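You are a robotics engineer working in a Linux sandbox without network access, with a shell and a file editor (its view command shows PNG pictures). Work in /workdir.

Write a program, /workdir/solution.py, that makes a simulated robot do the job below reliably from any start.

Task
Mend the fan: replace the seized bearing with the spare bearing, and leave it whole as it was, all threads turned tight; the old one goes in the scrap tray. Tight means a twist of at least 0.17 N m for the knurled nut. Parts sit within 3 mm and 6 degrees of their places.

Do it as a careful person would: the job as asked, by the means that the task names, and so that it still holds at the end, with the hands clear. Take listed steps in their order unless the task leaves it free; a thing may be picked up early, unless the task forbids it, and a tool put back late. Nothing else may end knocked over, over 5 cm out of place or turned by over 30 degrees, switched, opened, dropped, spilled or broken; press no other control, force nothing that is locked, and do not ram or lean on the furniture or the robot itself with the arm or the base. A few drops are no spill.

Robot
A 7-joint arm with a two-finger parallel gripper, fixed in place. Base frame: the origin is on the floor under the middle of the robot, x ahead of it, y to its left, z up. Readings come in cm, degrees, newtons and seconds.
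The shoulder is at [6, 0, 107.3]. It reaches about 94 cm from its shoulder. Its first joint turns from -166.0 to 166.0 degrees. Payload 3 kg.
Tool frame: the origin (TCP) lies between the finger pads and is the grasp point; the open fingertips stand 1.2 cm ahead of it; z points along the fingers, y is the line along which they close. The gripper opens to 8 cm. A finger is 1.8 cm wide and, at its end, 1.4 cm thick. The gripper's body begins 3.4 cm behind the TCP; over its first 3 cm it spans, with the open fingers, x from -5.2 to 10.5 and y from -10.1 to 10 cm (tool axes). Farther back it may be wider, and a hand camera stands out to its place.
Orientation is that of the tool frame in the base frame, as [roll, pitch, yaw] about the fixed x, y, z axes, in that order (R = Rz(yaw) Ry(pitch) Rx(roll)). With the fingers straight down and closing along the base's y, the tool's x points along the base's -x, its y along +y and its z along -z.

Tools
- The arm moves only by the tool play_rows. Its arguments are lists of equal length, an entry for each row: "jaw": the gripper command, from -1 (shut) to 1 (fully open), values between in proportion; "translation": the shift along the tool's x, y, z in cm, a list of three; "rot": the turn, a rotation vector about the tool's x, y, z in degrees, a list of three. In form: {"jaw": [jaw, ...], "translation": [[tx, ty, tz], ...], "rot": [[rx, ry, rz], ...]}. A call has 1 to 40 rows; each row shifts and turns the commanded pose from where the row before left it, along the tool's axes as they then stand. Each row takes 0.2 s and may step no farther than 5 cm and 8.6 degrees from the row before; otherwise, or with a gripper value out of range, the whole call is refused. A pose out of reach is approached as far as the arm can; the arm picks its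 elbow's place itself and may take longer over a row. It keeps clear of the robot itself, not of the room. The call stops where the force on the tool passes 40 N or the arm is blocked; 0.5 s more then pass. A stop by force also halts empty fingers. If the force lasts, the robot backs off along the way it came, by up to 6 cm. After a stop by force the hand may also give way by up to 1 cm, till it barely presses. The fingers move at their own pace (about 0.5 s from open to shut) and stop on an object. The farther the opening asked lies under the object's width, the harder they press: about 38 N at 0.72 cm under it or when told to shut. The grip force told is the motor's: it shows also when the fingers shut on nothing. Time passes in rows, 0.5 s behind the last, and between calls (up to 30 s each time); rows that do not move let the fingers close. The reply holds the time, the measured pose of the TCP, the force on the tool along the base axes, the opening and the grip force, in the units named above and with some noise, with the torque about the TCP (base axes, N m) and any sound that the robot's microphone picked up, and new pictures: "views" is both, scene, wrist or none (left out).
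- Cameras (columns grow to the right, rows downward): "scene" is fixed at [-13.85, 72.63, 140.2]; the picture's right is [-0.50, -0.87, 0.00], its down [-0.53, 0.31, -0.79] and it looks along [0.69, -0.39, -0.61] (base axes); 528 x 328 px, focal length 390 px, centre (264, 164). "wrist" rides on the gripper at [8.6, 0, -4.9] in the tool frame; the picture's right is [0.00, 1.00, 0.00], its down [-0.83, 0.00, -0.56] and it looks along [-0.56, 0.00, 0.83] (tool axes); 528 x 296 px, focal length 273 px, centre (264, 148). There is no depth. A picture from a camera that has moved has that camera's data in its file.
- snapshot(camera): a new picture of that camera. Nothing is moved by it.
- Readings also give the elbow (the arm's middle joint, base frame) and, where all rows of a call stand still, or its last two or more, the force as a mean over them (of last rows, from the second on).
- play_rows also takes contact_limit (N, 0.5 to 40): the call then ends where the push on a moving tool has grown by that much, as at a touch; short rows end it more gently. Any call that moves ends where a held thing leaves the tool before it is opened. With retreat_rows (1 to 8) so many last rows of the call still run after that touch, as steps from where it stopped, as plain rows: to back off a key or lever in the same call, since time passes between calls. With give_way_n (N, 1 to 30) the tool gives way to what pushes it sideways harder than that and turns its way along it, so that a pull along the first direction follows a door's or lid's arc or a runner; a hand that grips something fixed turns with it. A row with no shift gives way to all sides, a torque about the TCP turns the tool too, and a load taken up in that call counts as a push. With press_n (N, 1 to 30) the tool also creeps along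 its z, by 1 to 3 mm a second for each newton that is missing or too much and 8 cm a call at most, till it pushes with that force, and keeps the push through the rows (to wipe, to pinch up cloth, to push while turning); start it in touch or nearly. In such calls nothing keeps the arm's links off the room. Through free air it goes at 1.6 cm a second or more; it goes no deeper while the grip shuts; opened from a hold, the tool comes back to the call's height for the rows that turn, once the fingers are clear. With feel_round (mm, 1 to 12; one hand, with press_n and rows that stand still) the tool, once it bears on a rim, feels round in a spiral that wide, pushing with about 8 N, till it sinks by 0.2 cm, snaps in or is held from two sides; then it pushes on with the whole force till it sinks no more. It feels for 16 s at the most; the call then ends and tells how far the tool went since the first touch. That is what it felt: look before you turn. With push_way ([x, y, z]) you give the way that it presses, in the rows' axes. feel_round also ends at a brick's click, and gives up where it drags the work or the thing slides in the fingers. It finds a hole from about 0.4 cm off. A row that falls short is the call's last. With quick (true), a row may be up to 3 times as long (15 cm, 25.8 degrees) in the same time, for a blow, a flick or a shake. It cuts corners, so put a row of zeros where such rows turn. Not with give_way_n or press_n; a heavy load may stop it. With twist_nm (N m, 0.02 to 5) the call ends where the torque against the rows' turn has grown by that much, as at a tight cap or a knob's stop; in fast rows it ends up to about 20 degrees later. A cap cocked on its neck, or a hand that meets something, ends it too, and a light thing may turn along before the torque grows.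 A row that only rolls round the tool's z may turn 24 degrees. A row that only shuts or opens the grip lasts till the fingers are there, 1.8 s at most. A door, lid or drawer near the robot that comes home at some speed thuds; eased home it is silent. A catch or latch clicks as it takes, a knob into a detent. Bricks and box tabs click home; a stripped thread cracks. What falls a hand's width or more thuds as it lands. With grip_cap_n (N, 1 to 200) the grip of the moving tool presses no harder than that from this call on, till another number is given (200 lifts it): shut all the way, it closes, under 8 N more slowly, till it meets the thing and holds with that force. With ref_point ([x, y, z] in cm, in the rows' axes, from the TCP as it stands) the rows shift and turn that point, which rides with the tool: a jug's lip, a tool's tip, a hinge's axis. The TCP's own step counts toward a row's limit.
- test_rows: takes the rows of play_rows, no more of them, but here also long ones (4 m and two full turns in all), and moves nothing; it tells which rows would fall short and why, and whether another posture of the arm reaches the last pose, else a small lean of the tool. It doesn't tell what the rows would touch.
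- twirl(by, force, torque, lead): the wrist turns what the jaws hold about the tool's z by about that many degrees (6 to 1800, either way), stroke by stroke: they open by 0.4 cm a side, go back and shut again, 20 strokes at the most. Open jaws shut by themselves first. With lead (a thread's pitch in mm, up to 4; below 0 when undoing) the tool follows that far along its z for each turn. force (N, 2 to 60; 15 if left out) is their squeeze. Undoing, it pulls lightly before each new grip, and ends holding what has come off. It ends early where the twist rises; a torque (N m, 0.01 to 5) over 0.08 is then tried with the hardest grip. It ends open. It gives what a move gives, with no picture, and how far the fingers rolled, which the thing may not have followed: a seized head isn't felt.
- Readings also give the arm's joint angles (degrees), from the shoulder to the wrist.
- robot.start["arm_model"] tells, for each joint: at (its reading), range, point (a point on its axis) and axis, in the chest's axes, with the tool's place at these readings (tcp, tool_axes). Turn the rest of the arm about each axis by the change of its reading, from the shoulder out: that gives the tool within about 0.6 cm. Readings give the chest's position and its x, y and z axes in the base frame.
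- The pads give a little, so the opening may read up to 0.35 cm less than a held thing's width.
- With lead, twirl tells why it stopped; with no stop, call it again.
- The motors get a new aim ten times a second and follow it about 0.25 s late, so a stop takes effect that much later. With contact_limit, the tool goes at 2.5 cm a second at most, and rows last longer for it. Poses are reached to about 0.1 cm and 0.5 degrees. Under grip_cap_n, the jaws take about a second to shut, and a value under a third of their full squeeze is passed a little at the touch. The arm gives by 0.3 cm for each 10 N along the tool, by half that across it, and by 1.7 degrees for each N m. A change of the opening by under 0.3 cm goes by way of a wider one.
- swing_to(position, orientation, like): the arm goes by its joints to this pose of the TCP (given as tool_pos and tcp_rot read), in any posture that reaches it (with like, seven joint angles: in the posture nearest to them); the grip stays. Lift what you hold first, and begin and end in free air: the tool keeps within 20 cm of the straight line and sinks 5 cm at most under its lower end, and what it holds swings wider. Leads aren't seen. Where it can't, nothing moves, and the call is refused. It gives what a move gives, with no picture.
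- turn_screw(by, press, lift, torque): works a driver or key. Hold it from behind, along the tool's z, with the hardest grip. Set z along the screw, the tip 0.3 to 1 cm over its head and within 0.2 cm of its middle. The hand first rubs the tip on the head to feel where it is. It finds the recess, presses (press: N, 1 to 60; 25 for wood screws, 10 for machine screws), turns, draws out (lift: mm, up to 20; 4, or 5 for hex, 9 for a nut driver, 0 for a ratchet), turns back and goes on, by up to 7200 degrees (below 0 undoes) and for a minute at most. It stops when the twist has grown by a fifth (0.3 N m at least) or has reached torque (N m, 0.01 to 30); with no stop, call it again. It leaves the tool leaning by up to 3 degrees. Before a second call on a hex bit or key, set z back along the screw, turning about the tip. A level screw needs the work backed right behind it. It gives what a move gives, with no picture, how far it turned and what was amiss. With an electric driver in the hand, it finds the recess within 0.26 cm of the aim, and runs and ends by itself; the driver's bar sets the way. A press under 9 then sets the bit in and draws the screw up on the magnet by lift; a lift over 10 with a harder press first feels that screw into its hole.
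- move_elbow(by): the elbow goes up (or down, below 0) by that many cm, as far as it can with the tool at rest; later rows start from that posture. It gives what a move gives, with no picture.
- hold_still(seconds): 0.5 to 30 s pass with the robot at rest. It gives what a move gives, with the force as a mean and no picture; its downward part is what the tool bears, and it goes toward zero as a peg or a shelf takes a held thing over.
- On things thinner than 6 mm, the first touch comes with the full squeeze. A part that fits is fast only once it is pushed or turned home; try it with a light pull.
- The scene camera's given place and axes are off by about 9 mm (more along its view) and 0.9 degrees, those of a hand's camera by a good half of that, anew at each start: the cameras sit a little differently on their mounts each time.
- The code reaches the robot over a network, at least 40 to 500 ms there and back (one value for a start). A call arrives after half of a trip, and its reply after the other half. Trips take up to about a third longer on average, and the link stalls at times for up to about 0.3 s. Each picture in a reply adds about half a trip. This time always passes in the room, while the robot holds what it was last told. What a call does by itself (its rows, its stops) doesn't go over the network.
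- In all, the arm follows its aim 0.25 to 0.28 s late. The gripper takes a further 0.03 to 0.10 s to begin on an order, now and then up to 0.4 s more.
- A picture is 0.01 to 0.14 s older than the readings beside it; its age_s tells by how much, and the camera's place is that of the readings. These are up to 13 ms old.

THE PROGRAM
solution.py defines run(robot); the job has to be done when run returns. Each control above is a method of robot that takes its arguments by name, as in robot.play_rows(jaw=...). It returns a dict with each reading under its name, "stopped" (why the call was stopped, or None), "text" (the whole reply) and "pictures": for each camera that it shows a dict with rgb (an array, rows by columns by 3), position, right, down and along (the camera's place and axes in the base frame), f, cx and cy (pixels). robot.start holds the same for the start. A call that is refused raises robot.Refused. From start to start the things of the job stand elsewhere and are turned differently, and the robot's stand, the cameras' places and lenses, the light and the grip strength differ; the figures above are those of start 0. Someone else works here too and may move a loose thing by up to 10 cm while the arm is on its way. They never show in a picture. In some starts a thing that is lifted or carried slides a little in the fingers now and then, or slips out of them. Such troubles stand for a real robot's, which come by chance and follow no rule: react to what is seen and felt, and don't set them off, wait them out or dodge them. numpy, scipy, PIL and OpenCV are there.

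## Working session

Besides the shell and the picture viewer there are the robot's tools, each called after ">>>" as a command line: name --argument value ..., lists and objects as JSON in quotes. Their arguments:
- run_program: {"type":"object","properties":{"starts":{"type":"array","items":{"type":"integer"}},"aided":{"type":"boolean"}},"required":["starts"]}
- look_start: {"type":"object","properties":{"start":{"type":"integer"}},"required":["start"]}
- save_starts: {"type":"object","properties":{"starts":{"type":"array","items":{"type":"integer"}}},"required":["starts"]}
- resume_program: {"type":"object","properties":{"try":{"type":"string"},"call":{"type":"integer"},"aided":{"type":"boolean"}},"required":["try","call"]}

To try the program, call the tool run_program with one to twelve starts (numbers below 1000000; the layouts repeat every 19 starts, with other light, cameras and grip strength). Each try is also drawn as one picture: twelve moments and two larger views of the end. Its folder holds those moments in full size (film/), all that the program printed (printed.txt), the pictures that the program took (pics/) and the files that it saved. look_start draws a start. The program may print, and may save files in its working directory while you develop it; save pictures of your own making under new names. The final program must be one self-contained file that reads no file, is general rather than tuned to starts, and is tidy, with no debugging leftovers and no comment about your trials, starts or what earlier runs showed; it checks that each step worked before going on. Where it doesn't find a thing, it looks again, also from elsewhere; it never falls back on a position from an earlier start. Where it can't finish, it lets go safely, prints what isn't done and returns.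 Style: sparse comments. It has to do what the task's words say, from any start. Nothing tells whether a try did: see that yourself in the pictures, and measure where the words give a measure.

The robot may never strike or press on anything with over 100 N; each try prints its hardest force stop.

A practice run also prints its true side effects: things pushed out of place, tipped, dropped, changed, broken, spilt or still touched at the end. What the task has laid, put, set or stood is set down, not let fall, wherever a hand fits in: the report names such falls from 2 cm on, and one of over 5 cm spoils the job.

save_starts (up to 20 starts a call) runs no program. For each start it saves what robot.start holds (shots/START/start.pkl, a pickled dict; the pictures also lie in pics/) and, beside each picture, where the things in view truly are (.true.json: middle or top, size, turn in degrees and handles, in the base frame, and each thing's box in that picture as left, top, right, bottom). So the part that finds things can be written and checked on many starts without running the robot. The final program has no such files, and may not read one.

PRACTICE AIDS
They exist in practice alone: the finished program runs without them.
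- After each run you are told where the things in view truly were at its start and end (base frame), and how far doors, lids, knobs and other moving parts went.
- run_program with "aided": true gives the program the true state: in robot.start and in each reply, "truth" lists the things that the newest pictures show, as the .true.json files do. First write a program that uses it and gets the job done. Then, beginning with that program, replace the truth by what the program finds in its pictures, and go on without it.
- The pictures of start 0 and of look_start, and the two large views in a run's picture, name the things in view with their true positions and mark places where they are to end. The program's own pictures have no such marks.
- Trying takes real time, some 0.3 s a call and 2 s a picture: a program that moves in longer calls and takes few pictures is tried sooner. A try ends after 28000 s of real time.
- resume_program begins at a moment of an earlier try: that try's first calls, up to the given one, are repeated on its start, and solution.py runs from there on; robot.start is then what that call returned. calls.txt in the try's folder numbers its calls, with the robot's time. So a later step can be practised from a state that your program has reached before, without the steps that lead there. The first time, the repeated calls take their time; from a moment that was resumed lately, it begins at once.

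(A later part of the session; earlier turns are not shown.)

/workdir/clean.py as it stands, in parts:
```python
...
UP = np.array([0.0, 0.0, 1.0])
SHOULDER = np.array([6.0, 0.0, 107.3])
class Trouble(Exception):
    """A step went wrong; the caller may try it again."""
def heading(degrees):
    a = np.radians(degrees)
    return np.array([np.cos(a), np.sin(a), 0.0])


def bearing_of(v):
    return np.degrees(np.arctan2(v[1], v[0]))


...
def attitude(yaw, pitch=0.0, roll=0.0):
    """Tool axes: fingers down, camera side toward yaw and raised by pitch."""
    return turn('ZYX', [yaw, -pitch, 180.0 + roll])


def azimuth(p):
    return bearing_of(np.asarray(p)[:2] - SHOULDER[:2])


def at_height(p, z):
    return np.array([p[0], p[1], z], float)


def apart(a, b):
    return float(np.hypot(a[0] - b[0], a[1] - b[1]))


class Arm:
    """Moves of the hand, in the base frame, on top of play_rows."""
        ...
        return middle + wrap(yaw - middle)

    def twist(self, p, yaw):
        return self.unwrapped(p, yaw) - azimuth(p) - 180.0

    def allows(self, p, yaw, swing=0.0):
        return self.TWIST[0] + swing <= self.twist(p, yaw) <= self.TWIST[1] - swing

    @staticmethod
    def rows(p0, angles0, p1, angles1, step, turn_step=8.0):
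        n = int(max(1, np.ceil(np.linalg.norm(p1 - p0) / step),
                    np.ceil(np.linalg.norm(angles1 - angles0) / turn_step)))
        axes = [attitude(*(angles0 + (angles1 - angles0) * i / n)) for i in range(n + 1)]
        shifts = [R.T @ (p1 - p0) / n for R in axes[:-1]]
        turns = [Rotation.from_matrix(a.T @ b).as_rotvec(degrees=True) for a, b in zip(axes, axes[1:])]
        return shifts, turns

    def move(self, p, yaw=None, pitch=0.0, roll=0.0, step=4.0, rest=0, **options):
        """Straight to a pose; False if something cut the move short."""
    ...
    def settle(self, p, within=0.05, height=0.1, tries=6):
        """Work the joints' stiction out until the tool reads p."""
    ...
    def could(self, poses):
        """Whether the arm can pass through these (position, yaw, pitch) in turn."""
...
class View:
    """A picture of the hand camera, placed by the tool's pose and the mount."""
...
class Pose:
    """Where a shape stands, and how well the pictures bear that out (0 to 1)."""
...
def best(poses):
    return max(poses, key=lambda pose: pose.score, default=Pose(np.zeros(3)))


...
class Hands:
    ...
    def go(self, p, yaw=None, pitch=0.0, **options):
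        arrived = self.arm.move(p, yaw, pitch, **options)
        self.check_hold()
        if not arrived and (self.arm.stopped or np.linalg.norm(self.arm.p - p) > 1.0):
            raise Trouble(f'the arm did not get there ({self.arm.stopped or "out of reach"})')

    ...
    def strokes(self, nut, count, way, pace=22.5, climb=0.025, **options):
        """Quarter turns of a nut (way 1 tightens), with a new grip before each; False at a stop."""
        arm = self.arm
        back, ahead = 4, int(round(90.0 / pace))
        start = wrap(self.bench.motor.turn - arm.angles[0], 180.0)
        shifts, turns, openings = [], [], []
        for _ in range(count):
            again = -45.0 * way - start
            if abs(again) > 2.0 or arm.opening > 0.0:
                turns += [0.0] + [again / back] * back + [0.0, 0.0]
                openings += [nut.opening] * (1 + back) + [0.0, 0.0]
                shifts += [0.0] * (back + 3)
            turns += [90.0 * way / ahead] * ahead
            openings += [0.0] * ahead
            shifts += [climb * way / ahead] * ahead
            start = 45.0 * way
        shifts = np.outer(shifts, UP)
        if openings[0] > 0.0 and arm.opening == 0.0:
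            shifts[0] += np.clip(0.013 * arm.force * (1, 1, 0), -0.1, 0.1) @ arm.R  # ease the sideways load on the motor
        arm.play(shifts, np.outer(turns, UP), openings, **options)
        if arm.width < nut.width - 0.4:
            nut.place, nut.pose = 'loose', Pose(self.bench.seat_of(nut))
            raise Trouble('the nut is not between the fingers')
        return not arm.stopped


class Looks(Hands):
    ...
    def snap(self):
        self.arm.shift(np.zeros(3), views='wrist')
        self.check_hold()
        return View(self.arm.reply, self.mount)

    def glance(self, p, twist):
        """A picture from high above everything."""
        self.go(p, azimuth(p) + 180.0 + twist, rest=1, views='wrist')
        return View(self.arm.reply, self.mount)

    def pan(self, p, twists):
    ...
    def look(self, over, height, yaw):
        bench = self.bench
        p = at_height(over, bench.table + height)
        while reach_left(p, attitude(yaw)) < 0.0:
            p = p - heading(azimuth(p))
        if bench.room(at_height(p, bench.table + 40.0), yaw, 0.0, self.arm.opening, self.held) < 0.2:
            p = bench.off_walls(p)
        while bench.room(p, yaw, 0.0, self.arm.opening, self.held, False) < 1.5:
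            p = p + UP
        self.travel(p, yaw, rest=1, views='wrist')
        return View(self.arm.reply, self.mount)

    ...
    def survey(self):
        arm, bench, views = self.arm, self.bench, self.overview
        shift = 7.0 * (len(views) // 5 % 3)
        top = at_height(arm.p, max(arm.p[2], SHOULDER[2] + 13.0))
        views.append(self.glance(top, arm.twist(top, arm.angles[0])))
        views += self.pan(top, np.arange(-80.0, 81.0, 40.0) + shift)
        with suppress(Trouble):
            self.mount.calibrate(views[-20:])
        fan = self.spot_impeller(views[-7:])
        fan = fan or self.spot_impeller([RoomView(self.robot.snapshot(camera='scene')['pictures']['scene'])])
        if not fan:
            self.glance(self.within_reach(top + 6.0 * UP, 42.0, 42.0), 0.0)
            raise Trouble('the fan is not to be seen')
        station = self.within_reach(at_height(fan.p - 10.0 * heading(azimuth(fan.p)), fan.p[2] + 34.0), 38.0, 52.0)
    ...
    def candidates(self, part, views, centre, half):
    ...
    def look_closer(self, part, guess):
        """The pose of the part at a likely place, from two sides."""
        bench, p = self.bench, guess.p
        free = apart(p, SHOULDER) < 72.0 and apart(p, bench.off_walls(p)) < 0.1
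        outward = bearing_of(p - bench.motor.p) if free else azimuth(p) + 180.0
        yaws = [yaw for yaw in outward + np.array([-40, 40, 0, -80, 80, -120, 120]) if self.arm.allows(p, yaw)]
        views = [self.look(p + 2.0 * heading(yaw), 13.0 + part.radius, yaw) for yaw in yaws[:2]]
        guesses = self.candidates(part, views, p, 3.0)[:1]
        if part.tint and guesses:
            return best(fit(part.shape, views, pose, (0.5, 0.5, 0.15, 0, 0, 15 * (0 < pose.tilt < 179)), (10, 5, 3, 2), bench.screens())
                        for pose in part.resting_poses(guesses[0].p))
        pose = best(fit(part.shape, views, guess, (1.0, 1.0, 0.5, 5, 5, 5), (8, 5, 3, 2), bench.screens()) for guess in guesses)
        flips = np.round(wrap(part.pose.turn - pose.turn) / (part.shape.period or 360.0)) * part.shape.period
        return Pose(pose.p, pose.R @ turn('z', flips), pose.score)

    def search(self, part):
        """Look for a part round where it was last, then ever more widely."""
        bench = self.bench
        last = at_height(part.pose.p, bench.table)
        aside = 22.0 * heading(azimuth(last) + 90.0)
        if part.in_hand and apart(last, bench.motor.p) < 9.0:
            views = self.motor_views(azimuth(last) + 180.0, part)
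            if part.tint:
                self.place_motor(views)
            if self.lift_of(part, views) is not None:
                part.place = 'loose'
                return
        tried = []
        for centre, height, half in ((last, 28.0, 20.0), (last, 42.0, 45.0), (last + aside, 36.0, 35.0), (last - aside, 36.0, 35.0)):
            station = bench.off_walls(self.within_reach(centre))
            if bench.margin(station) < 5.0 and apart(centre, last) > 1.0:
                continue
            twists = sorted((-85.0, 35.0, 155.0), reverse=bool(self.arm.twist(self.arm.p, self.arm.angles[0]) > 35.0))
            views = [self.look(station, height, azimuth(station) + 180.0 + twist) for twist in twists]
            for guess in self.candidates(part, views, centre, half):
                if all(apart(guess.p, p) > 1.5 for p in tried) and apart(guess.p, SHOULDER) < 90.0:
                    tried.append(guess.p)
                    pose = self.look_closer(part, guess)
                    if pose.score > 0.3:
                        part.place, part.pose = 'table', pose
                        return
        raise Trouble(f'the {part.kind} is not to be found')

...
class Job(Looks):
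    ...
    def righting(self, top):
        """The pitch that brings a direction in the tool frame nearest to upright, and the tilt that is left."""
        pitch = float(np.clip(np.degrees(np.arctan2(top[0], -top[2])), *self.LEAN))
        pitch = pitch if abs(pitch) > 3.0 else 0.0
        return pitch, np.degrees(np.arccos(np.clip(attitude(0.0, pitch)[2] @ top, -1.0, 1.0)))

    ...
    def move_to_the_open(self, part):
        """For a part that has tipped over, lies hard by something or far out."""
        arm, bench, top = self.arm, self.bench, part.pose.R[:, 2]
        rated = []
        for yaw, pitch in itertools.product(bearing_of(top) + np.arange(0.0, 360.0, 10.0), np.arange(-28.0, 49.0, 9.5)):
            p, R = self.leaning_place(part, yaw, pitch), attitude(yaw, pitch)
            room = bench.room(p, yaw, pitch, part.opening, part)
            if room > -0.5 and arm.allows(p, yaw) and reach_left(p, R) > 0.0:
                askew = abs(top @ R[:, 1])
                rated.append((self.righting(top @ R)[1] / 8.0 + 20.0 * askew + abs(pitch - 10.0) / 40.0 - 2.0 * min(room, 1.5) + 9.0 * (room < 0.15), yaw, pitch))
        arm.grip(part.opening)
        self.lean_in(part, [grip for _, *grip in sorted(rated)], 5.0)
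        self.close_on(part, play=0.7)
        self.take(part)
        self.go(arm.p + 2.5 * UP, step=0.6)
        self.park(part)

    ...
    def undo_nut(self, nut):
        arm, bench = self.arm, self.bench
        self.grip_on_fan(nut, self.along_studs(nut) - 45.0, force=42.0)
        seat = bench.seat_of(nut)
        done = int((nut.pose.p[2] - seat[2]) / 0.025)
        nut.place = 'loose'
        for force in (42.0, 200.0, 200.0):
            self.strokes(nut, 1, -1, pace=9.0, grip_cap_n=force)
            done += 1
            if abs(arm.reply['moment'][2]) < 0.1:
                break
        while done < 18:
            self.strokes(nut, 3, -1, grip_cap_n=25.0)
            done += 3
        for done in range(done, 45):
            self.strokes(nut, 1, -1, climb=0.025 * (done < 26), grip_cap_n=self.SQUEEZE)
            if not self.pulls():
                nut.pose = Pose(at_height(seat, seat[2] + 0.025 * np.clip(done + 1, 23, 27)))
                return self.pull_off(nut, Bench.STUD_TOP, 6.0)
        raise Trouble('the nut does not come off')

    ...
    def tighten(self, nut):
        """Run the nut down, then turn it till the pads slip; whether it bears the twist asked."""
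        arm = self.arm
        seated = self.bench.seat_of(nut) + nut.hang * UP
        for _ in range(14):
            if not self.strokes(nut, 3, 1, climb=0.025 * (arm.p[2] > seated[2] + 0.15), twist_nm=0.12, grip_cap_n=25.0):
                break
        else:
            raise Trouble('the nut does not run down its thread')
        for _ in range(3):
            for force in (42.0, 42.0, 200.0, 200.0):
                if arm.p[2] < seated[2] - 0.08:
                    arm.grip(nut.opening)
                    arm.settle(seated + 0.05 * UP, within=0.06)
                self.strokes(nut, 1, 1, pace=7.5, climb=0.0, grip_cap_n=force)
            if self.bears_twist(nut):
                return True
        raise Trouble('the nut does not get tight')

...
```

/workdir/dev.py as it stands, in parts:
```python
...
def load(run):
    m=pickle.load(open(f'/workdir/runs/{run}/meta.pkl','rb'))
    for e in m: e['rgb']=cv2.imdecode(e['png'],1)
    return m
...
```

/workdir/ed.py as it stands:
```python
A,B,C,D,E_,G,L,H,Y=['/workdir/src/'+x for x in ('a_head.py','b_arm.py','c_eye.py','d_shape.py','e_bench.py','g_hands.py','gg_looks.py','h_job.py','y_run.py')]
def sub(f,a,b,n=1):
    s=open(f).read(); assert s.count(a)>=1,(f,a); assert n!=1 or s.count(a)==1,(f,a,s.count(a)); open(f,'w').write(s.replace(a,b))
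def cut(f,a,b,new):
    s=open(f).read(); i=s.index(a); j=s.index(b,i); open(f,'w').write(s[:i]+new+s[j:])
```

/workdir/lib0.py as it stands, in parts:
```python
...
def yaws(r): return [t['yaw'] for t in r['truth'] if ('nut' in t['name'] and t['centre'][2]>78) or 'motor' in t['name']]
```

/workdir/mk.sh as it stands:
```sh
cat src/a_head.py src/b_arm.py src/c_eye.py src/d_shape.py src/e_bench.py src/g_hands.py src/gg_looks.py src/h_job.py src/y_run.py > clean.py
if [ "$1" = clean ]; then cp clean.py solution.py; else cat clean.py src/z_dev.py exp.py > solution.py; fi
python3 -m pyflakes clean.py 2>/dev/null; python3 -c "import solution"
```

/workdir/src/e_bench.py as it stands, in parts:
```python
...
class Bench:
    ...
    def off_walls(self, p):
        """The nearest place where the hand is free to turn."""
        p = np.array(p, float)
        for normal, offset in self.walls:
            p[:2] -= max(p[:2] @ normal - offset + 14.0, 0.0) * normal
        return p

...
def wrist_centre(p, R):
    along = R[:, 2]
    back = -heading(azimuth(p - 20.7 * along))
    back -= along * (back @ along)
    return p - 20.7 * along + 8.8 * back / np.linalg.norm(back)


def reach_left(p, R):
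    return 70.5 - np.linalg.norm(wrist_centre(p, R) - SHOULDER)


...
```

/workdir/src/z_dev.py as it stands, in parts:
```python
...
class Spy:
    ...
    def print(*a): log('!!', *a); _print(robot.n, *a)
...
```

```bash
cd /workdir && cat > v/e5.py <<'EOF'
from ed import *
sub(G,"""        shifts = np.outer(shifts, UP)
        if openings[0] > 0.0 and arm.opening == 0.0:
            shifts[0] += np.clip(0.013 * arm.force * (1, 1, 0), -0.1, 0.1) @ arm.R  # ease the sideways load on the motor
""","""        shifts, load = np.outer(shifts, UP), np.hypot(*arm.force[:2])
        if load > 6.0 and openings[0] > 0.0:  # ease a sideways load on the motor
            shifts[0] += min(0.015 * (load - 6.0), 0.1) * heading(bearing_of(arm.force)) @ arm.R
""")
sub(H,"nut.pose = Pose(at_height(seat, seat[2] + 0.025","nut.pose = Pose(at_height(arm.p, seat[2] + 0.025")
sub(H,"""                    arm.settle(seated + 0.05 * UP, within=0.06)""","""                    arm.settle(at_height(arm.p, seated[2] + 0.05), within=0.06)""")
sub(L,"""            for guess in self.candidates(part, views, centre, half):
                if all(apart(guess.p, p) > 1.5 for p in tried) and apart(guess.p, SHOULDER) < 90.0:
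                    tried.append(guess.p)
                    pose = self.look_closer(part, guess)
                    if pose.score > 0.3:
                        part.place, part.pose = 'table', pose
                        return
""","""            pose = best([])
            for guess in self.candidates(part, views, centre, half):
                if pose.score < 0.45 and all(apart(guess.p, p) > 1.5 for p in tried) and apart(guess.p, SHOULDER) < 90.0:
                    tried.append(guess.p)
                    pose = best([pose, self.look_closer(part, guess)])
            if pose.score > 0.3 and apart(pose.p, bench.motor.p) > 5.0:
                part.place, part.pose = 'table', pose
                return
""")
EOF
python3 - < v/e5.py && sh mk.sh && python3 lg.py 033_start97 v | sed -n '/^4[0-6][0-9] /p' | cut -c1-160 | head -20; python3 lg.py 033_start96 v | sed -n '/^[34][0-9][0-9] /p' | cut -c1-160 | head -30
```

```text
405 * see_held True | impeller/hand [57.72 52.83 73.9 ] t5.6 tilt0 s0.69 ih[-0.1   0.04  3.33] s
407    heard: thud  stopped in row 6: the held thing left the tool; the commanded pose is now the measured one
407 !! Trying to fit the impeller: the impeller slipped out of the fingers.
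412 * candidates [[57.76 52.82 73.9 ] t0.0 tilt0 s0.34, [54.16 60.82 73.9 ] t40.7 tilt0 s0.08, [49.36 52.42 73.9 ] t40.7 tilt0 s0.08, [64.56 47.22 73.9 ] t40.7 
414 * candidates [[57.56 53.02 73.9 ] t0.0 tilt0 s0.28] | impeller/lost [57.76 52.82 87.59] t5.5 tilt0 s0.00
414 * look_closer [57.63 52.9  73.93] t-0.7 tilt0 s0.70 | impeller/lost [57.76 52.82 87.59] t5.5 tilt0 s0.00 6s
414 * search None | impeller/table [57.63 52.9  73.93] t-0.7 tilt0 s0.70 13s
416 * see_part True | impeller/table [57.61 52.88 73.93] t-0.7 tilt0 s0.68
423 * see_held True | impeller/hand [57.61 52.88 73.93] t-0.7 tilt0 s0.68 ih[-0.11  0.05  3.42] s
426 * see_held True | impeller/hand [57.61 52.88 73.93] t-0.7 tilt0 s0.68 ih[-0.08 -0.    3.4 ] s
426 * bring [36.76 54.09 73.9 ] t9.8 tilt0 s0.49
446    heard: snap
461 * place_motor True [36.8  54.12 73.9 ] t9.8 tilt0 s0.49
461 * lift_of 0.04 | impeller/fan [36.8  54.12 84.54] t9.1 tilt0 s0.61
463 !! The fan is mended and the seized bearing lies in the scrap tray.
300 * see_held True | nut/hand [36.68 40.71 74.  ] t-23.3 tilt0 s0.70 ih[-0.12  0.    1.81] s
303 * see_held True | nut/hand [36.68 40.71 74.  ] t-23.3 tilt0 s0.70 ih[-0.13 -0.    1.81] s
303 * bring [25.99 50.97 74.  ] t-78.4 tilt0 s0.52
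341 * tighten True [0.03, -0.05, 0.36] None 120s
345 * place_motor True [25.94 50.65 74.  ] t-80.3 tilt0 s0.53
345 * lift_of 0.00 | nut/fan [26.82 45.41 80.6 ] t-79.4 tilt0 s0.62
348 * see_part True | nut/table [12.5 53.8 74. ] t-142.0 tilt0 s0.70
357 * see_held True | nut/hand [12.5 53.8 74. ] t-142.0 tilt0 s0.70 ih[ 0.  -0.   1.8] s
360 * see_held True | nut/hand [12.5 53.8 74. ] t-142.0 tilt0 s0.70 ih[-0.01 -0.    2.02] s
360 * bring [25.93 50.64 74.  ] t-79.9 tilt0 s0.54 6s
412 * tighten True [-0.07, 0.12, 0.25] None 147s
416 * place_motor True [25.67 50.67 74.  ] t-78.3 tilt0 s0.53
416 * lift_of -0.05 | nut/fan [24.62 55.86 80.54] t-90.6 tilt0 s0.70
419 * see_part True | impeller/table [45.76 52.75 74.  ] t59.0 tilt0 s0.79
432 * see_held True | impeller/hand [45.76 52.75 74.  ] t59.0 tilt0 s0.79 ih[0.03 0.   3.33] s
435 * see_held True | impeller/hand [45.76 52.75 74.  ] t59.0 tilt0 s0.79 ih[ 0.01 -0.    3.35] s
435 * bring [25.67 50.67 74.  ] t-78.3 tilt0 s0.53
461    heard: snap
474 * place_motor True [25.68 50.64 74.  ] t-78.3 tilt0 s0.53
474 * lift_of -0.04 | impeller/fan [25.68 50.64 84.55] t65.6 tilt0 s0.65
476 !! The fan is mended and the seized bearing lies in the scrap tray.
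```

>>> run_program --starts '[94,100,102,103,104,105,106,107,108,109,110,111]'

```text
start 94: the program ran to its end; ended at 1060 s after 443 calls; force stops 0; side effects: none; picture: runs/034_start94/film.png
truly, at the start (base frame, cm): exhaust fan motor middle [39.5, -20.1, 80.3], turned -122.0 degrees; end shield middle [37.9, -19.1, 81.5], turned -122.0 degrees; knurled nut middle [40.8, -14.6, 81.4], turned -122.0 degrees; fan impeller middle [37.9, -19.1, 86.2], turned -122.0 degrees; tray top [51.0, 5.0, 74.4], turned -90.0 degrees; fan leaflet middle [68.8, -25.7, 87.3], turned -105.0 degrees; scrap tray middle [51.0, 5.0, 75.2], turned -90.0 degrees
truly, at the end (base frame, cm): exhaust fan motor middle [39.4, -20.2, 80.3], turned -122.0 degrees; end shield middle [37.9, -19.3, 81.5], turned -123.0 degrees; knurled nut middle [30.9, -5.3, 74.8], turned 116.0 degrees; knurled nut middle [35.1, -23.7, 81.4], turned 126.0 degrees; fan impeller middle [37.9, -49.0, 75.6], turned -138.0 degrees; seized bearing middle [50.9, 5.8, 74.8], turned 0.0 degrees; tray top [51.0, 5.0, 74.4], turned -90.0 degrees; scrap tray middle [51.0, 5.0, 75.2], turned -90.0 degrees
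391 Trying to screw on the second nut: the fingers closed to 0.0 cm, not on the nut.
401 Trying to screw on the second nut: the arm did not get there (out of reach).
410 Trying to screw on the second nut: the arm did not get there (out of reach).
419 Trying to screw on the second nut: the arm did not get there (out of reach).
428 Trying to screw on the second nut: the arm did not get there (out of reach).
437 Trying to screw on the second nut: the arm did not get there (out of reach).
439 Not done: screw on the second nut; fit the impeller; clear the hand.

start 100: the program ran to its end; ended at 1107 s after 421 calls; force stops 0; side effects: none; picture: runs/034_start100/film.png
truly, at the start (base frame, cm): exhaust fan motor middle [30.2, 38.7, 80.3], turned 19.0 degrees; end shield middle [30.8, 36.9, 81.5], turned 19.0 degrees; spare bearing middle [16.8, 52.1, 74.4], turned 19.0 degrees; knurled nut middle [25.8, 35.2, 81.4], turned 19.0 degrees; knurled nut middle [35.8, 38.6, 81.4], turned 19.0 degrees; fan impeller middle [30.8, 36.9, 86.2], turned 19.0 degrees; tray top [0.0, 51.0, 74.4], turned 0.0 degrees
truly, at the end (base frame, cm): exhaust fan motor middle [30.2, 38.4, 80.3], turned 21.0 degrees; end shield middle [30.8, 36.7, 81.5], turned 20.0 degrees; knurled nut middle [25.8, 34.8, 81.4], turned 8.0 degrees; fan impeller middle [30.8, 36.7, 86.2], turned 20.0 degrees; seized bearing middle [-1.0, 50.8, 74.8], turned 90.0 degrees; tray top [0.0, 51.0, 74.4], turned 0.0 degrees; fan leaflet middle [42.2, 69.8, 87.3], turned 7.0 degrees; scrap tray middle [0.0, 51.0, 75.2], turned 0.0 degrees
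421 The fan is mended and the seized bearing lies in the scrap tray.

start 102: the program ran to its end; ended at 8 s after 6 calls; force stops 0; side effects: none; picture: runs/034_start102/film.png
truly, at the start (base frame, cm): exhaust fan motor middle [23.2, 52.0, 80.3], turned -58.0 degrees; end shield middle [21.6, 51.1, 81.5], turned -58.0 degrees; spare bearing middle [44.2, 52.6, 74.4], turned -169.0 degrees; knurled nut middle [18.8, 55.6, 81.4], turned -58.0 degrees; fan impeller middle [21.6, 51.1, 86.2], turned -58.0 degrees; tray top [0.0, 61.0, 74.4], turned 0.0 degrees; scrap tray middle [0.0, 61.0, 75.2], turned 0.0 degrees
truly, at the end (base frame, cm): exhaust fan motor middle [23.2, 52.0, 80.3], turned -58.0 degrees; end shield middle [21.6, 51.1, 81.5], turned -58.0 degrees; spare bearing middle [44.2, 52.6, 74.4], turned -169.0 degrees; knurled nut middle [18.8, 55.6, 81.4], turned -58.0 degrees; fan impeller middle [21.6, 51.1, 86.2], turned -58.0 degrees; tray top [0.0, 61.0, 74.4], turned 0.0 degrees
1 Trying to find the fan, the spare bearing and the tray: the arm did not get there (out of reach).
2 Trying to find the fan, the spare bearing and the tray: the arm did not get there (out of reach).
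3 Trying to find the fan, the spare bearing and the tray: the arm did not get there (out of reach).
4 Trying to find the fan, the spare bearing and the tray: the arm did not get there (out of reach).
5 Trying to find the fan, the spare bearing and the tray: the arm did not get there (out of reach).
6 Trying to find the fan, the spare bearing and the tray: the arm did not get there (out of reach).
6 Not done: find the fan, the spare bearing and the tray; take off the impeller; take off the first nut; take off the second nut; take off the end shield; put the seized bearing in the scrap tray; fit the spare bearing; fit the end shield; screw on the first nut; screw on the second nut; fit the impeller; clear the hand.

start 103: the program ran to its end; ended at 1076 s after 470 calls; force stops 0; side effects: none; picture: runs/034_start103/film.png
truly, at the start (base frame, cm): exhaust fan motor middle [25.9, 48.9, 80.3], turned -9.0 degrees; end shield middle [25.6, 47.1, 81.5], turned -9.0 degrees; spare bearing middle [29.3, 61.0, 74.4], turned -13.0 degrees; knurled nut middle [20.4, 47.9, 81.4], turned -9.0 degrees; knurled nut middle [30.9, 46.3, 81.4], turned -9.0 degrees; fan impeller middle [25.6, 47.1, 86.2], turned -9.0 degrees; tray top [5.0, 56.0, 74.4], turned 0.0 degrees; scrap tray middle [5.0, 56.0, 75.2], turned 0.0 degrees
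truly, at the end (base frame, cm): exhaust fan motor middle [26.0, 48.6, 80.3], turned -9.0 degrees; end shield middle [25.7, 46.8, 81.5], turned -10.0 degrees; knurled nut middle [20.5, 47.6, 81.4], turned -133.0 degrees; knurled nut middle [30.9, 45.9, 81.4], turned 16.0 degrees; fan impeller middle [25.7, 46.8, 86.2], turned -9.0 degrees; seized bearing middle [4.1, 56.0, 74.8], turned 90.0 degrees; tray top [5.0, 56.0, 74.4], turned 0.0 degrees; fan leaflet middle [35.9, 75.4, 87.3], turned 0.0 degrees; scrap tray middle [5.0, 56.0, 75.2], turned 0.0 degrees
470 The fan is mended and the seized bearing lies in the scrap tray.

start 104: the program ran to its end; ended at 1005 s after 406 calls; force stops 0; side effects: none; picture: runs/034_start104/film.png
truly, at the start (base frame, cm): exhaust fan motor middle [40.6, 48.2, 80.3], turned -17.0 degrees; end shield middle [40.1, 46.5, 81.5], turned -17.0 degrees; spare bearing middle [54.1, 34.8, 74.4], turned -68.0 degrees; knurled nut middle [35.0, 48.0, 81.4], turned -17.0 degrees; fan impeller middle [40.1, 46.5, 86.2], turned -17.0 degrees; tray top [5.0, 51.0, 74.4], turned 0.0 degrees; fan leaflet middle [46.9, 71.8, 87.3], turned 6.0 degrees; scrap tray middle [5.0, 51.0, 75.2], turned 0.0 degrees
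truly, at the end (base frame, cm): exhaust fan motor middle [40.6, 48.1, 80.3], turned -17.0 degrees; end shield middle [40.1, 46.3, 81.5], turned -17.0 degrees; knurled nut middle [35.0, 47.9, 81.4], turned -37.0 degrees; knurled nut middle [45.2, 44.8, 81.4], turned 36.0 degrees; fan impeller middle [40.1, 46.4, 86.2], turned -17.0 degrees; seized bearing middle [4.4, 51.1, 74.8], turned -74.0 degrees; tray top [5.0, 51.0, 74.4], turned 0.0 degrees; fan leaflet middle [46.9, 71.8, 87.3], turned 6.0 degrees
406 The fan is mended and the seized bearing lies in the scrap tray.

start 105: the program ran to its end; ended at 1110 s after 453 calls; force stops 0; side effects: none; picture: runs/034_start105/film.png
truly, at the start (base frame, cm): exhaust fan motor middle [30.7, 56.0, 80.3], turned -39.0 degrees; end shield middle [29.5, 54.6, 81.5], turned -39.0 degrees; spare bearing middle [61.2, 54.3, 74.4], turned 11.0 degrees; knurled nut middle [25.4, 57.9, 81.4], turned -39.0 degrees; knurled nut middle [33.7, 51.3, 81.4], turned -39.0 degrees; fan impeller middle [29.5, 54.6, 86.2], turned -39.0 degrees
truly, at the end (base frame, cm): exhaust fan motor middle [30.7, 56.0, 80.3], turned -39.0 degrees; end shield middle [29.5, 54.6, 81.5], turned -38.0 degrees; knurled nut middle [25.4, 57.9, 81.4], turned -97.0 degrees; knurled nut middle [33.7, 51.3, 81.4], turned -94.0 degrees; fan impeller middle [29.5, 54.6, 86.2], turned -38.0 degrees; seized bearing middle [4.3, 60.9, 74.8], turned -91.0 degrees; fan leaflet middle [45.2, 81.9, 87.3], turned 5.0 degrees; scrap tray middle [5.0, 61.0, 75.2], turned 0.0 degrees
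453 The fan is mended and the seized bearing lies in the scrap tray.

start 106: the program ran to its end; ended at 1004 s after 387 calls; force stops 0; side effects: none; picture: runs/034_start106/film.png
truly, at the start (base frame, cm): exhaust fan motor middle [53.2, -31.4, 80.3], turned -94.0 degrees; end shield middle [51.4, -31.2, 81.5], turned -94.0 degrees; spare bearing middle [34.8, -27.2, 74.4], turned 13.0 degrees; fan impeller middle [51.4, -31.2, 86.2], turned -94.0 degrees; tray top [51.0, 5.0, 74.4], turned -90.0 degrees; scrap tray middle [51.0, 5.0, 75.2], turned -90.0 degrees
truly, at the end (base frame, cm): exhaust fan motor middle [53.2, -31.3, 80.3], turned -94.0 degrees; end shield middle [51.4, -31.2, 81.5], turned -93.0 degrees; knurled nut middle [51.7, -25.9, 81.4], turned -51.0 degrees; knurled nut middle [51.1, -36.5, 81.4], turned -54.0 degrees; fan impeller middle [51.4, -31.2, 86.2], turned -93.0 degrees; fan leaflet middle [74.1, -30.4, 87.3], turned -90.0 degrees
387 The fan is mended and the seized bearing lies in the scrap tray.

start 107: the program ran to its end; ended at 1079 s after 400 calls; force stops 0; side effects: none; picture: runs/034_start107/film.png
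truly, at the start (base frame, cm): exhaust fan motor middle [27.9, 45.8, 80.3], turned 8.0 degrees; end shield middle [28.1, 44.0, 81.5], turned 8.0 degrees; spare bearing middle [41.1, 58.5, 74.4], turned 21.0 degrees; knurled nut middle [22.9, 43.3, 81.4], turned 8.0 degrees; knurled nut middle [33.4, 44.8, 81.4], turned 8.0 degrees; fan impeller middle [28.1, 44.0, 86.2], turned 8.0 degrees; tray top [0.0, 56.0, 74.4], turned 0.0 degrees; scrap tray middle [0.0, 56.0, 75.2], turned 0.0 degrees
truly, at the end (base frame, cm): exhaust fan motor middle [27.9, 45.8, 80.3], turned 7.0 degrees; end shield middle [28.2, 44.0, 81.5], turned 7.0 degrees; knurled nut middle [22.9, 43.4, 81.4], turned -21.0 degrees; knurled nut middle [33.4, 44.6, 81.4], turned 59.0 degrees; fan impeller middle [28.2, 44.0, 86.2], turned 7.0 degrees; seized bearing middle [-0.9, 55.9, 74.8], turned 90.0 degrees; tray top [0.0, 56.0, 74.4], turned 0.0 degrees; fan leaflet middle [31.4, 77.9, 87.3], turned 0.0 degrees; scrap tray middle [0.0, 56.0, 75.2], turned 0.0 degrees
400 The fan is mended and the seized bearing lies in the scrap tray.

start 108: the program ran to its end; ended at 1372 s after 498 calls; force stops 0; side effects: none; picture: runs/034_start108/film.png
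truly, at the start (base frame, cm): exhaust fan motor middle [51.8, 31.5, 80.3], turned -6.0 degrees; end shield middle [51.6, 29.7, 81.5], turned -6.0 degrees; spare bearing middle [70.3, 13.5, 74.4], turned 157.0 degrees; knurled nut middle [46.3, 30.2, 81.4], turned -6.0 degrees; knurled nut middle [56.9, 29.2, 81.4], turned -6.0 degrees; fan impeller middle [51.6, 29.7, 86.2], turned -6.0 degrees; tray top [39.6, 60.8, 74.4], turned -45.0 degrees; scrap tray middle [39.6, 60.8, 75.2], turned -45.0 degrees
truly, at the end (base frame, cm): exhaust fan motor middle [51.8, 31.4, 80.3], turned -7.0 degrees; end shield middle [51.6, 29.7, 81.5], turned -7.0 degrees; knurled nut middle [46.4, 30.3, 81.4], turned 28.0 degrees; fan impeller middle [51.6, 29.6, 86.2], turned -7.0 degrees; seized bearing middle [38.9, 61.5, 74.8], turned 31.0 degrees; tray top [39.6, 60.8, 74.4], turned -45.0 degrees; fan leaflet middle [71.5, 56.8, 87.3], turned -48.0 degrees; scrap tray middle [39.6, 60.8, 75.2], turned -45.0 degrees
498 The fan is mended and the seized bearing lies in the scrap tray.

start 109: the program ran to its end; ended at 1043 s after 427 calls; force stops 0; side effects: none; picture: runs/034_start109/film.png
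truly, at the start (base frame, cm): exhaust fan motor middle [38.7, 71.5, 80.3], turned -30.0 degrees; end shield middle [37.8, 69.9, 81.5], turned -30.0 degrees; spare bearing middle [60.2, 54.5, 74.4], turned -162.0 degrees; knurled nut middle [33.2, 72.5, 81.4], turned -30.0 degrees; knurled nut middle [42.4, 67.3, 81.4], turned -30.0 degrees; fan impeller middle [37.8, 69.9, 86.2], turned -30.0 degrees; tray top [10.0, 76.0, 74.4], turned 0.0 degrees
truly, at the end (base frame, cm): exhaust fan motor middle [38.7, 71.4, 80.3], turned -29.0 degrees; end shield middle [37.8, 69.8, 81.5], turned -30.0 degrees; knurled nut middle [33.2, 72.4, 81.4], turned -51.0 degrees; knurled nut middle [42.4, 67.2, 81.4], turned -11.0 degrees; fan impeller middle [37.8, 69.8, 86.2], turned -29.0 degrees; seized bearing middle [9.0, 75.7, 74.8], turned -90.0 degrees; tray top [10.0, 76.0, 74.4], turned 0.0 degrees; fan leaflet middle [51.9, 97.8, 87.3], turned -1.0 degrees; scrap tray middle [10.0, 76.0, 75.2], turned 0.0 degrees
427 The fan is mended and the seized bearing lies in the scrap tray.

start 110: the program ran to its end; ended at 1082 s after 469 calls; force stops 0; side effects: none; picture: runs/034_start110/film.png
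truly, at the start (base frame, cm): exhaust fan motor middle [38.1, 52.2, 80.3], turned 16.0 degrees; end shield middle [38.6, 50.4, 81.5], turned 16.0 degrees; spare bearing middle [21.9, 35.9, 74.4], turned 88.0 degrees; knurled nut middle [33.5, 49.0, 81.4], turned 16.0 degrees; fan impeller middle [38.6, 50.4, 86.2], turned 16.0 degrees; tray top [0.0, 51.0, 74.4], turned 0.0 degrees
truly, at the end (base frame, cm): exhaust fan motor middle [38.2, 52.0, 80.3], turned 17.0 degrees; end shield middle [38.7, 50.3, 81.5], turned 16.0 degrees; knurled nut middle [33.6, 48.8, 81.4], turned 67.0 degrees; fan impeller middle [38.7, 50.3, 86.2], turned 16.0 degrees; seized bearing middle [-0.6, 50.9, 74.8], turned 45.0 degrees; tray top [0.0, 51.0, 74.4], turned 0.0 degrees; fan leaflet middle [28.2, 73.3, 87.3], turned 1.0 degrees
469 The fan is mended and the seized bearing lies in the scrap tray.

start 111: the program ran to its end; ended at 1077 s after 446 calls; force stops 0; side effects: none; picture: runs/034_start111/film.png
truly, at the start (base frame, cm): exhaust fan motor middle [16.3, 51.7, 80.3], turned -10.0 degrees; end shield middle [15.9, 49.9, 81.5], turned -10.0 degrees; spare bearing middle [56.3, 52.8, 74.4], turned -167.0 degrees; knurled nut middle [10.7, 50.9, 81.4], turned -10.0 degrees; fan impeller middle [15.9, 49.9, 86.2], turned -10.0 degrees; tray top [0.0, 61.0, 74.4], turned 0.0 degrees
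truly, at the end (base frame, cm): exhaust fan motor middle [16.2, 51.5, 80.3], turned -10.0 degrees; end shield middle [15.9, 49.7, 81.5], turned -10.0 degrees; knurled nut middle [10.7, 50.6, 81.4], turned -24.0 degrees; fan impeller middle [15.9, 49.7, 86.2], turned -10.0 degrees; seized bearing middle [-1.1, 60.7, 74.8], turned 90.0 degrees; tray top [0.0, 61.0, 74.4], turned 0.0 degrees; scrap tray middle [0.0, 61.0, 75.2], turned 0.0 degrees
446 The fan is mended and the seized bearing lies in the scrap tray.
```

```bash
cd /workdir && grep -m2 "^[12] " runs/034_start102/log.txt | cut -c1-520; python3 - <<'EOF'
from dev import *
import glob
m=load('034_start102'); r=m[0]['reply']; print(r['tool_pos'],r['tcp_rot'],r['joint angles'])
out=[]
for d in sorted(glob.glob('runs/03[0-4]_*')):
    r=pickle.load(open(d+'/meta.pkl','rb'))[0]['reply']; p=np.array(r['tool_pos']); out.append((round(np.hypot(p[0]-6,p[1]),1),round(p[2],1),round(r['joint angles'][0]),round(r['joint angles'][2]),round(r['joint angles'][6]),int(d.split('start')[1])))
out.sort(); print([tuple(map(float,o)) for o in out[:6]+out[-6:]])
EOF
python3 lg.py 034_start94 v | sed -n '/^\(38[0-9]\|39[0-9]\|40[0-3]\) /p' | cut -c1-200; python3 lg.py 034_start94 392 403 r | cut -c1-200; grep "^401 " runs/034_start94/log.txt | cut -c150-600
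```

```text
1 5 {'views': 'wrist'} t: 1.9 | p: [-20.64, 51.63, 117.89] | r: [180.0, 0.0, 180.0] | f: [-1.0, -0.6, 0.1] | M: [0.0, -0.01, -0.01] | w: 7.98 | g: 0.0 | out of reach, approached as far as the arm can: row 4 (row 4: the arm would meet the robot's body; short by 2.4 cm and 0.0 degrees) #1
2 2 {'views': 'wrist'} t: 3.0 | p: [-20.67, 51.62, 118.22] | r: [180.0, 0.0, 180.0] | f: [0.5, 0.4, 0.1] | M: [0.0, -0.01, 0.03] | w: 7.98 | g: 0.0 | out of reach, approached as far as the arm can: row 1 (row 1: the arm would meet the robot's body; short by 2.1 cm and 0.0 degrees) #2
[-20.65, 51.54, 106.15] [180.0, 0.0, 180.0] [123.7, 6.1, -6.6, 112.4, 0.8, 61.6, 116.7]
[(33.9, 105.5, 56.0, -34.0, 41.0, 105.0), (35.2, 109.0, 13.0, 1.0, 14.0, 89.0), (35.3, 102.5, 16.0, 0.0, 16.0, 110.0), (35.3, 108.5, 16.0, 0.0, 16.0, 75.0), (35.3, 108.5, 16.0, 0.0, 16.0, 75.0), (35.4, 110.5, 20.0, 2.0, 21.0, 100.0), (52.9, 109.9, 60.0, 2.0, 62.0, 76.0), (53.0, 109.8, 61.0, 2.0, 63.0, 65.0), (53.1, 111.2, 62.0, 2.0, 64.0, 81.0), (55.1, 110.2, 86.0, 2.0, 88.0, 86.0), (56.7, 100.4, 126.0, -19.0, 106.0, 59.0), (58.0, 106.2, 124.0, -7.0, 117.0, 102.0)]
381 * place_motor True [ 37.9  -19.26  74.02] t-122.6 tilt0 s0.54
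381 * lift_of -0.01 | nut/fan [ 35.05 -23.69  80.61] t-80.2 tilt0 s0.70
384 * see_part True | nut/table [38.07 -2.55 74.02] t-147.1 tilt0 s0.70
391 !! Trying to screw on the second nut: the fingers closed to 0.0 cm, not on the nut.
394 * see_part False | nut/lost [38.07 -2.55 74.02] t-147.1 tilt0 s0.70
397 * candidates [[30.97 -5.15 74.02] t0.0 tilt0 s0.25, [57.97 11.65 74.02] t0.0 tilt0 s0.07, [50.77 12.85 74.02] t0.0 tilt0 s0.06] | nut/lost [38.07 -2.55 74.02] t-147.1 tilt0 s0.70
401    out of reach, approached as far as the arm can: row 5 (row 5: the arm would meet the robot's body; sho
401 !! Trying to screw on the second nut: the arm did not get there (out of reach).
392 16  p[38.07 -2.43 91.72] r[180.0 -0.3 85.7] f[0.2 0.1 -0.2] w3.49 g0.1
> pick_up<fit_nut
393 1  p[38.08 -2.43 91.69] r[-179.9 -0.3 85.7] F[0.17 -0.02 0.2] w3.49 g0.1
> see_part<pick_up<fit_nut
394 7 {} p[38.1 -2.6 82.68] r[-180.0 0.1 85.6] f[-0.1 0.3 -0.3] w3.49 g0.1 #47
* see_part False | nut/lost [38.07 -2.55 74.02] t-147.1 tilt0 s0.70
> search<pick_up<fit_nut
395 8 {} p[43.78 -3.04 102.24] r[-179.9 0.1 90.1] f[-0.3 0.5 -0.4] w3.49 g0.1 #48
396 18 {} p[43.96 -3.04 101.93] r[179.8 0.3 -149.3] f[-0.3 0.6 0.0] w3.49 g0.0 #49
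397 17 {} p[43.98 -3.02 102.13] r[179.9 0.0 -29.7] f[-1.0 0.4 -0.2] w3.49 g0.0 #50
* candidates [[30.97 -5.15 74.02] t0.0 tilt0 s0.25, [57.97 11.65 74.02] t0.0 tilt0 s0.07, [50.77 12.85 74.02] t0.0 tilt0 s0.06] | nut/lost [38.07 -2.55 74.02] t-147.1 tilt0 s0.70
> look_closer<search<pick_up
398 35 {} p[31.61 -3.22 88.08] r[-179.9 0.1 76.2] f[0.8 -0.3 0.2] w3.49 g0.2 #51
> rise<look_closer<search
399 6  p[31.34 -3.23 100.06] r[179.9 0.0 75.7] f[0.6 0.9 -1.3] w3.49 g0.1
> look_closer<search<pick_up
400 0 {'position'[31.34 -3.23 100.06] 'orientation'[179.9 0.0 75.7] 'like'[-7.264117264038344 10.0 0.0 168.4 0.0 55.0 97.03588273596166]} p[31.37 -3.24 100.05] r[-179.9 0.2 75.7] f[-0.9 -0.1
401 12 {} p[30.59 -3.75 95.34] r[179.6 -0.1 107.9] f[0.1 0.5 0.1] w3.49 g0.1 out of reach approached as far as the arm canrow 5 (row 5the arm would meet the robot's body; short by 0.7 cm and
!! Trying to screw on the second nut: the arm did not get there (out of reach).
> rise<search<pick_up
402 3  p[30.61 -3.64 100.08] r[179.5 0.0 107.8] f[0.4 -0.2 -0.5] w3.49 g0.0
> search<pick_up<fit_nut
403 6 {} p[43.92 -3.12 101.92] r[-179.7 -0.1 90.2] f[0.0 -0.2 0.1] w3.49 g0.0 #53
1 | out of reach, approached as far as the arm can: row 5 (row 5: the arm would meet the robot's body; short by 0.7 cm and 5.0 degrees) #52
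```

```bash
cd /workdir && cat > exp.py <<'EOF'

def run(robot):
    arm = Arm(robot)
    az = -10.0
    arm.move(SHOULDER + 42 * heading(az) + 10 * UP, az + 180.0)
    arm.move(at_height(SHOULDER + 42 * heading(az), 100.0), az + 180.0)
    with open('log.txt', 'w') as f:
        for r in (30, 26, 22):
            for pitch in (-28, -14, 0, 20, 40):
                row = []
                for tw in (-90, -45, 0, 45, 90, 135, 180):
                    p = at_height(SHOULDER + r * heading(az), 75.8); yaw = az + 180.0 + tw
                    ok = arm.could([(p + 5 * UP, yaw, pitch), (p, yaw, pitch)])
                    row.append(f"{'Y' if ok else '-'}{np.linalg.norm(wrist_centre(p, attitude(yaw, pitch)) - SHOULDER):.0f}")
                print(r, pitch, *row, file=f)
        for r in (34, 31, 28):
            for z in (83, 88, 100):
                row = []
                for tw in (-90, -45, 0, 45, 90, 135, 180):
                    p = at_height(SHOULDER + r * heading(az), z); yaw = az + 180.0 + tw
                    ok = arm.could([(p, yaw, 0.0)])
                    row.append(f"{'Y' if ok else '-'}{np.linalg.norm(wrist_centre(p, attitude(yaw, 0)) - SHOULDER):.0f}")
                print(r, 'z', z, *row, file=f)
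EOF
sh mk.sh
```

```text
(no output)
```

>>> run_program --starts '[94]' --aided true

```text
start 94: the program ran to its end; ended at 29 s after 170 calls; force stops 0; side effects: none; picture: runs/035_start94/film.png
truly, at the start (base frame, cm): exhaust fan motor middle [39.5, -20.1, 80.3], turned -122.0 degrees; end shield middle [37.9, -19.1, 81.5], turned -122.0 degrees; knurled nut middle [40.8, -14.6, 81.4], turned -122.0 degrees; fan impeller middle [37.9, -19.1, 86.2], turned -122.0 degrees; tray top [51.0, 5.0, 74.4], turned -90.0 degrees; fan leaflet middle [68.8, -25.7, 87.3], turned -105.0 degrees; scrap tray middle [51.0, 5.0, 75.2], turned -90.0 degrees
truly, at the end (base frame, cm): exhaust fan motor middle [39.5, -20.1, 80.3], turned -122.0 degrees; end shield middle [37.9, -19.1, 81.5], turned -122.0 degrees; knurled nut middle [40.8, -14.6, 81.4], turned -122.0 degrees; fan impeller middle [37.9, -19.1, 86.2], turned -122.0 degrees; tray top [51.0, 5.0, 74.4], turned -90.0 degrees; scrap tray middle [51.0, 5.0, 75.2], turned -90.0 degrees; fan leaflet middle [68.8, -25.7, 87.3], turned -105.0 degrees
```

```bash
cd /workdir && : > exp.py && cat runs/035*/log.txt
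```

```text
30 -28 Y26 Y22 Y21 Y22 Y26 Y31 Y33
30 -14 Y24 Y22 Y21 Y22 Y24 Y27 Y28
30 0 Y24 Y24 Y24 Y24 Y24 Y24 Y24
30 20 Y25 Y29 Y30 Y29 Y25 Y22 Y21
30 40 Y28 Y35 Y38 Y35 Y28 Y22 -24
26 -28 Y23 Y19 -19 Y19 Y23 Y27 Y29
26 -14 Y21 Y19 Y18 Y19 Y21 Y23 Y24
26 0 Y20 Y20 Y20 Y20 Y20 Y20 -20
26 20 Y21 Y25 Y26 Y25 Y21 Y19 Y18
26 40 Y25 Y31 Y34 Y31 Y25 Y20 -22
22 -28 -19 -17 -18 -17 -19 Y24 Y26
22 -14 -18 -16 -16 -16 -18 Y20 -21
22 0 -17 -17 -17 -17 -17 -17 -17
22 20 -18 Y21 Y23 Y21 -18 -16 -16
22 40 Y22 Y28 Y30 Y28 Y22 -18 -21
34 z 83 Y25 Y25 Y25 Y25 Y25 Y25 Y25
34 z 88 Y25 Y25 Y25 Y25 Y25 Y25 Y25
34 z 100 Y29 Y29 Y29 Y29 Y29 Y29 Y29
31 z 83 Y22 Y22 Y22 Y22 Y22 Y22 Y22
31 z 88 Y22 Y22 Y22 Y22 Y22 Y22 Y22
31 z 100 Y26 Y26 Y26 Y26 Y26 Y26 Y26
28 z 83 Y20 Y20 Y20 Y20 Y20 Y20 Y20
28 z 88 Y19 Y19 Y19 Y19 Y19 Y19 Y19
28 z 100 Y23 Y23 Y23 Y23 Y23 Y23 Y23
```

```bash
cd /workdir && python3 - <<'EOF'
import cv2,glob
fs=sorted(glob.glob('runs/034_start102/film/*')); print(fs[:3],fs[-3:])
a=cv2.imread('runs/034_start102/film.png'); cv2.imwrite('v/s.png',a[600:])
EOF
```

```text
['runs/034_start102/film/00_0s.png', 'runs/034_start102/film/01_0s.png', 'runs/034_start102/film/02_0s.png'] ['runs/034_start102/film/09_8s.png', 'runs/034_start102/film/10_8s.png', 'runs/034_start102/film/11_8s.png']
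```

View /workdir/v/s.png

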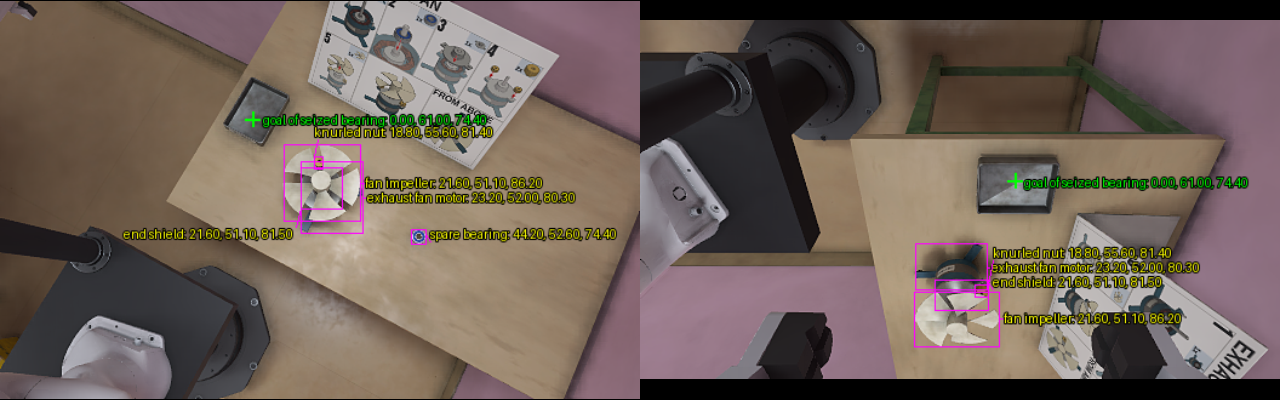

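```bash
cd /workdir && cat > v/e6.py <<'EOF'
from ed import *
sub(E_,"""    return 70.5 - np.linalg.norm(wrist_centre(p, R) - SHOULDER)
""","""    distance = np.linalg.norm(wrist_centre(p, R) - SHOULDER)
    return min(70.5 - distance, distance - 22.5)
""")
sub(L,'''        """A picture from high above everything."""
        self.go(p, azimuth(p) + 180.0 + twist, rest=1, views='wrist')
        return View(self.arm.reply, self.mount)
''','''        """A picture from high above everything, from as near to p as the arm gets."""
        if self.arm.move(p, azimuth(p) + 180.0 + twist, rest=1, views='wrist'):
            return View(self.arm.reply, self.mount)
        if self.arm.stopped:
            raise Trouble(f'the arm did not get there ({self.arm.stopped})')
        return self.snap()
''')
sub(L,"""        p = at_height(over, bench.table + height)
        while reach_left""","""        p = self.within_reach(at_height(over, bench.table + height), 32.0, 90.0)
        while reach_left""")
sub(L,'''    @staticmethod
    def within_reach''','''    def looks(self, stations):
        """Pictures from those of the stations (place, height, yaw) that are in reach."""
        views = []
        for station in stations:
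            try:
                views.append(self.look(*station))
            except Trouble:
                if self.arm.stopped:
                    raise
        return views

    @staticmethod
    def within_reach''')
sub(L,"""        top = at_height(arm.p, max(arm.p[2], SHOULDER[2] + 13.0))
        views.append(self.glance(top, arm.twist(top, arm.angles[0])))
""","""        top = SHOULDER + np.clip(apart(arm.p, SHOULDER), 36.0, 50.0) * heading(np.clip(azimuth(arm.p), -80.0, 80.0)) + 13.0 * UP
        views.append(self.glance(top, np.clip(arm.twist(arm.p, arm.angles[0]), -80.0, 80.0)))
""")
sub(L,"""        free = apart(p, SHOULDER) < 72.0 and apart(p, bench.off_walls(p)) < 0.1
        outward = bearing_of(p - bench.motor.p) if free else azimuth(p) + 180.0
""","""        if apart(p, SHOULDER) < 32.0:
            outward = azimuth(p) - 60.0
        elif apart(p, SHOULDER) > 72.0 or apart(p, bench.off_walls(p)) > 0.1:
            outward = azimuth(p) + 180.0
        else:
            outward = bearing_of(p - bench.motor.p)
""")
sub(L,"views = [self.look(p + 2.0 * heading(yaw), 13.0 + part.radius, yaw) for yaw in yaws[:2]]","views = self.looks((p + 2.0 * heading(yaw), 13.0 + part.radius, yaw) for yaw in yaws[:2])")
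sub(L,"views = [self.look(station, height, azimuth(station) + 180.0 + twist) for twist in twists]","views = self.looks((station, height, azimuth(station) + 180.0 + twist) for twist in twists)")
sub(H,"""                askew = abs(top @ R[:, 1])
                rated.append((self.righting(top @ R)[1] / 8.0 + 20.0 * askew + abs(pitch - 10.0) / 40.0 - 2.0 * min(room, 1.5) + 9.0 * (room < 0.15), yaw, pitch))
""","""                awkward = self.righting(top @ R)[1] / 8.0 + 20.0 * abs(top @ R[:, 1]) + abs(pitch - 10.0) / 40.0
                cramped = 9.0 * (room < 0.15) - 2.0 * min(room, 1.5) - 0.2 * min(reach_left(p, R), 3.0)
                rated.append((awkward + cramped, yaw, pitch))
""")
EOF
python3 - < v/e6.py && sh mk.sh
```

```text
(no output)
```

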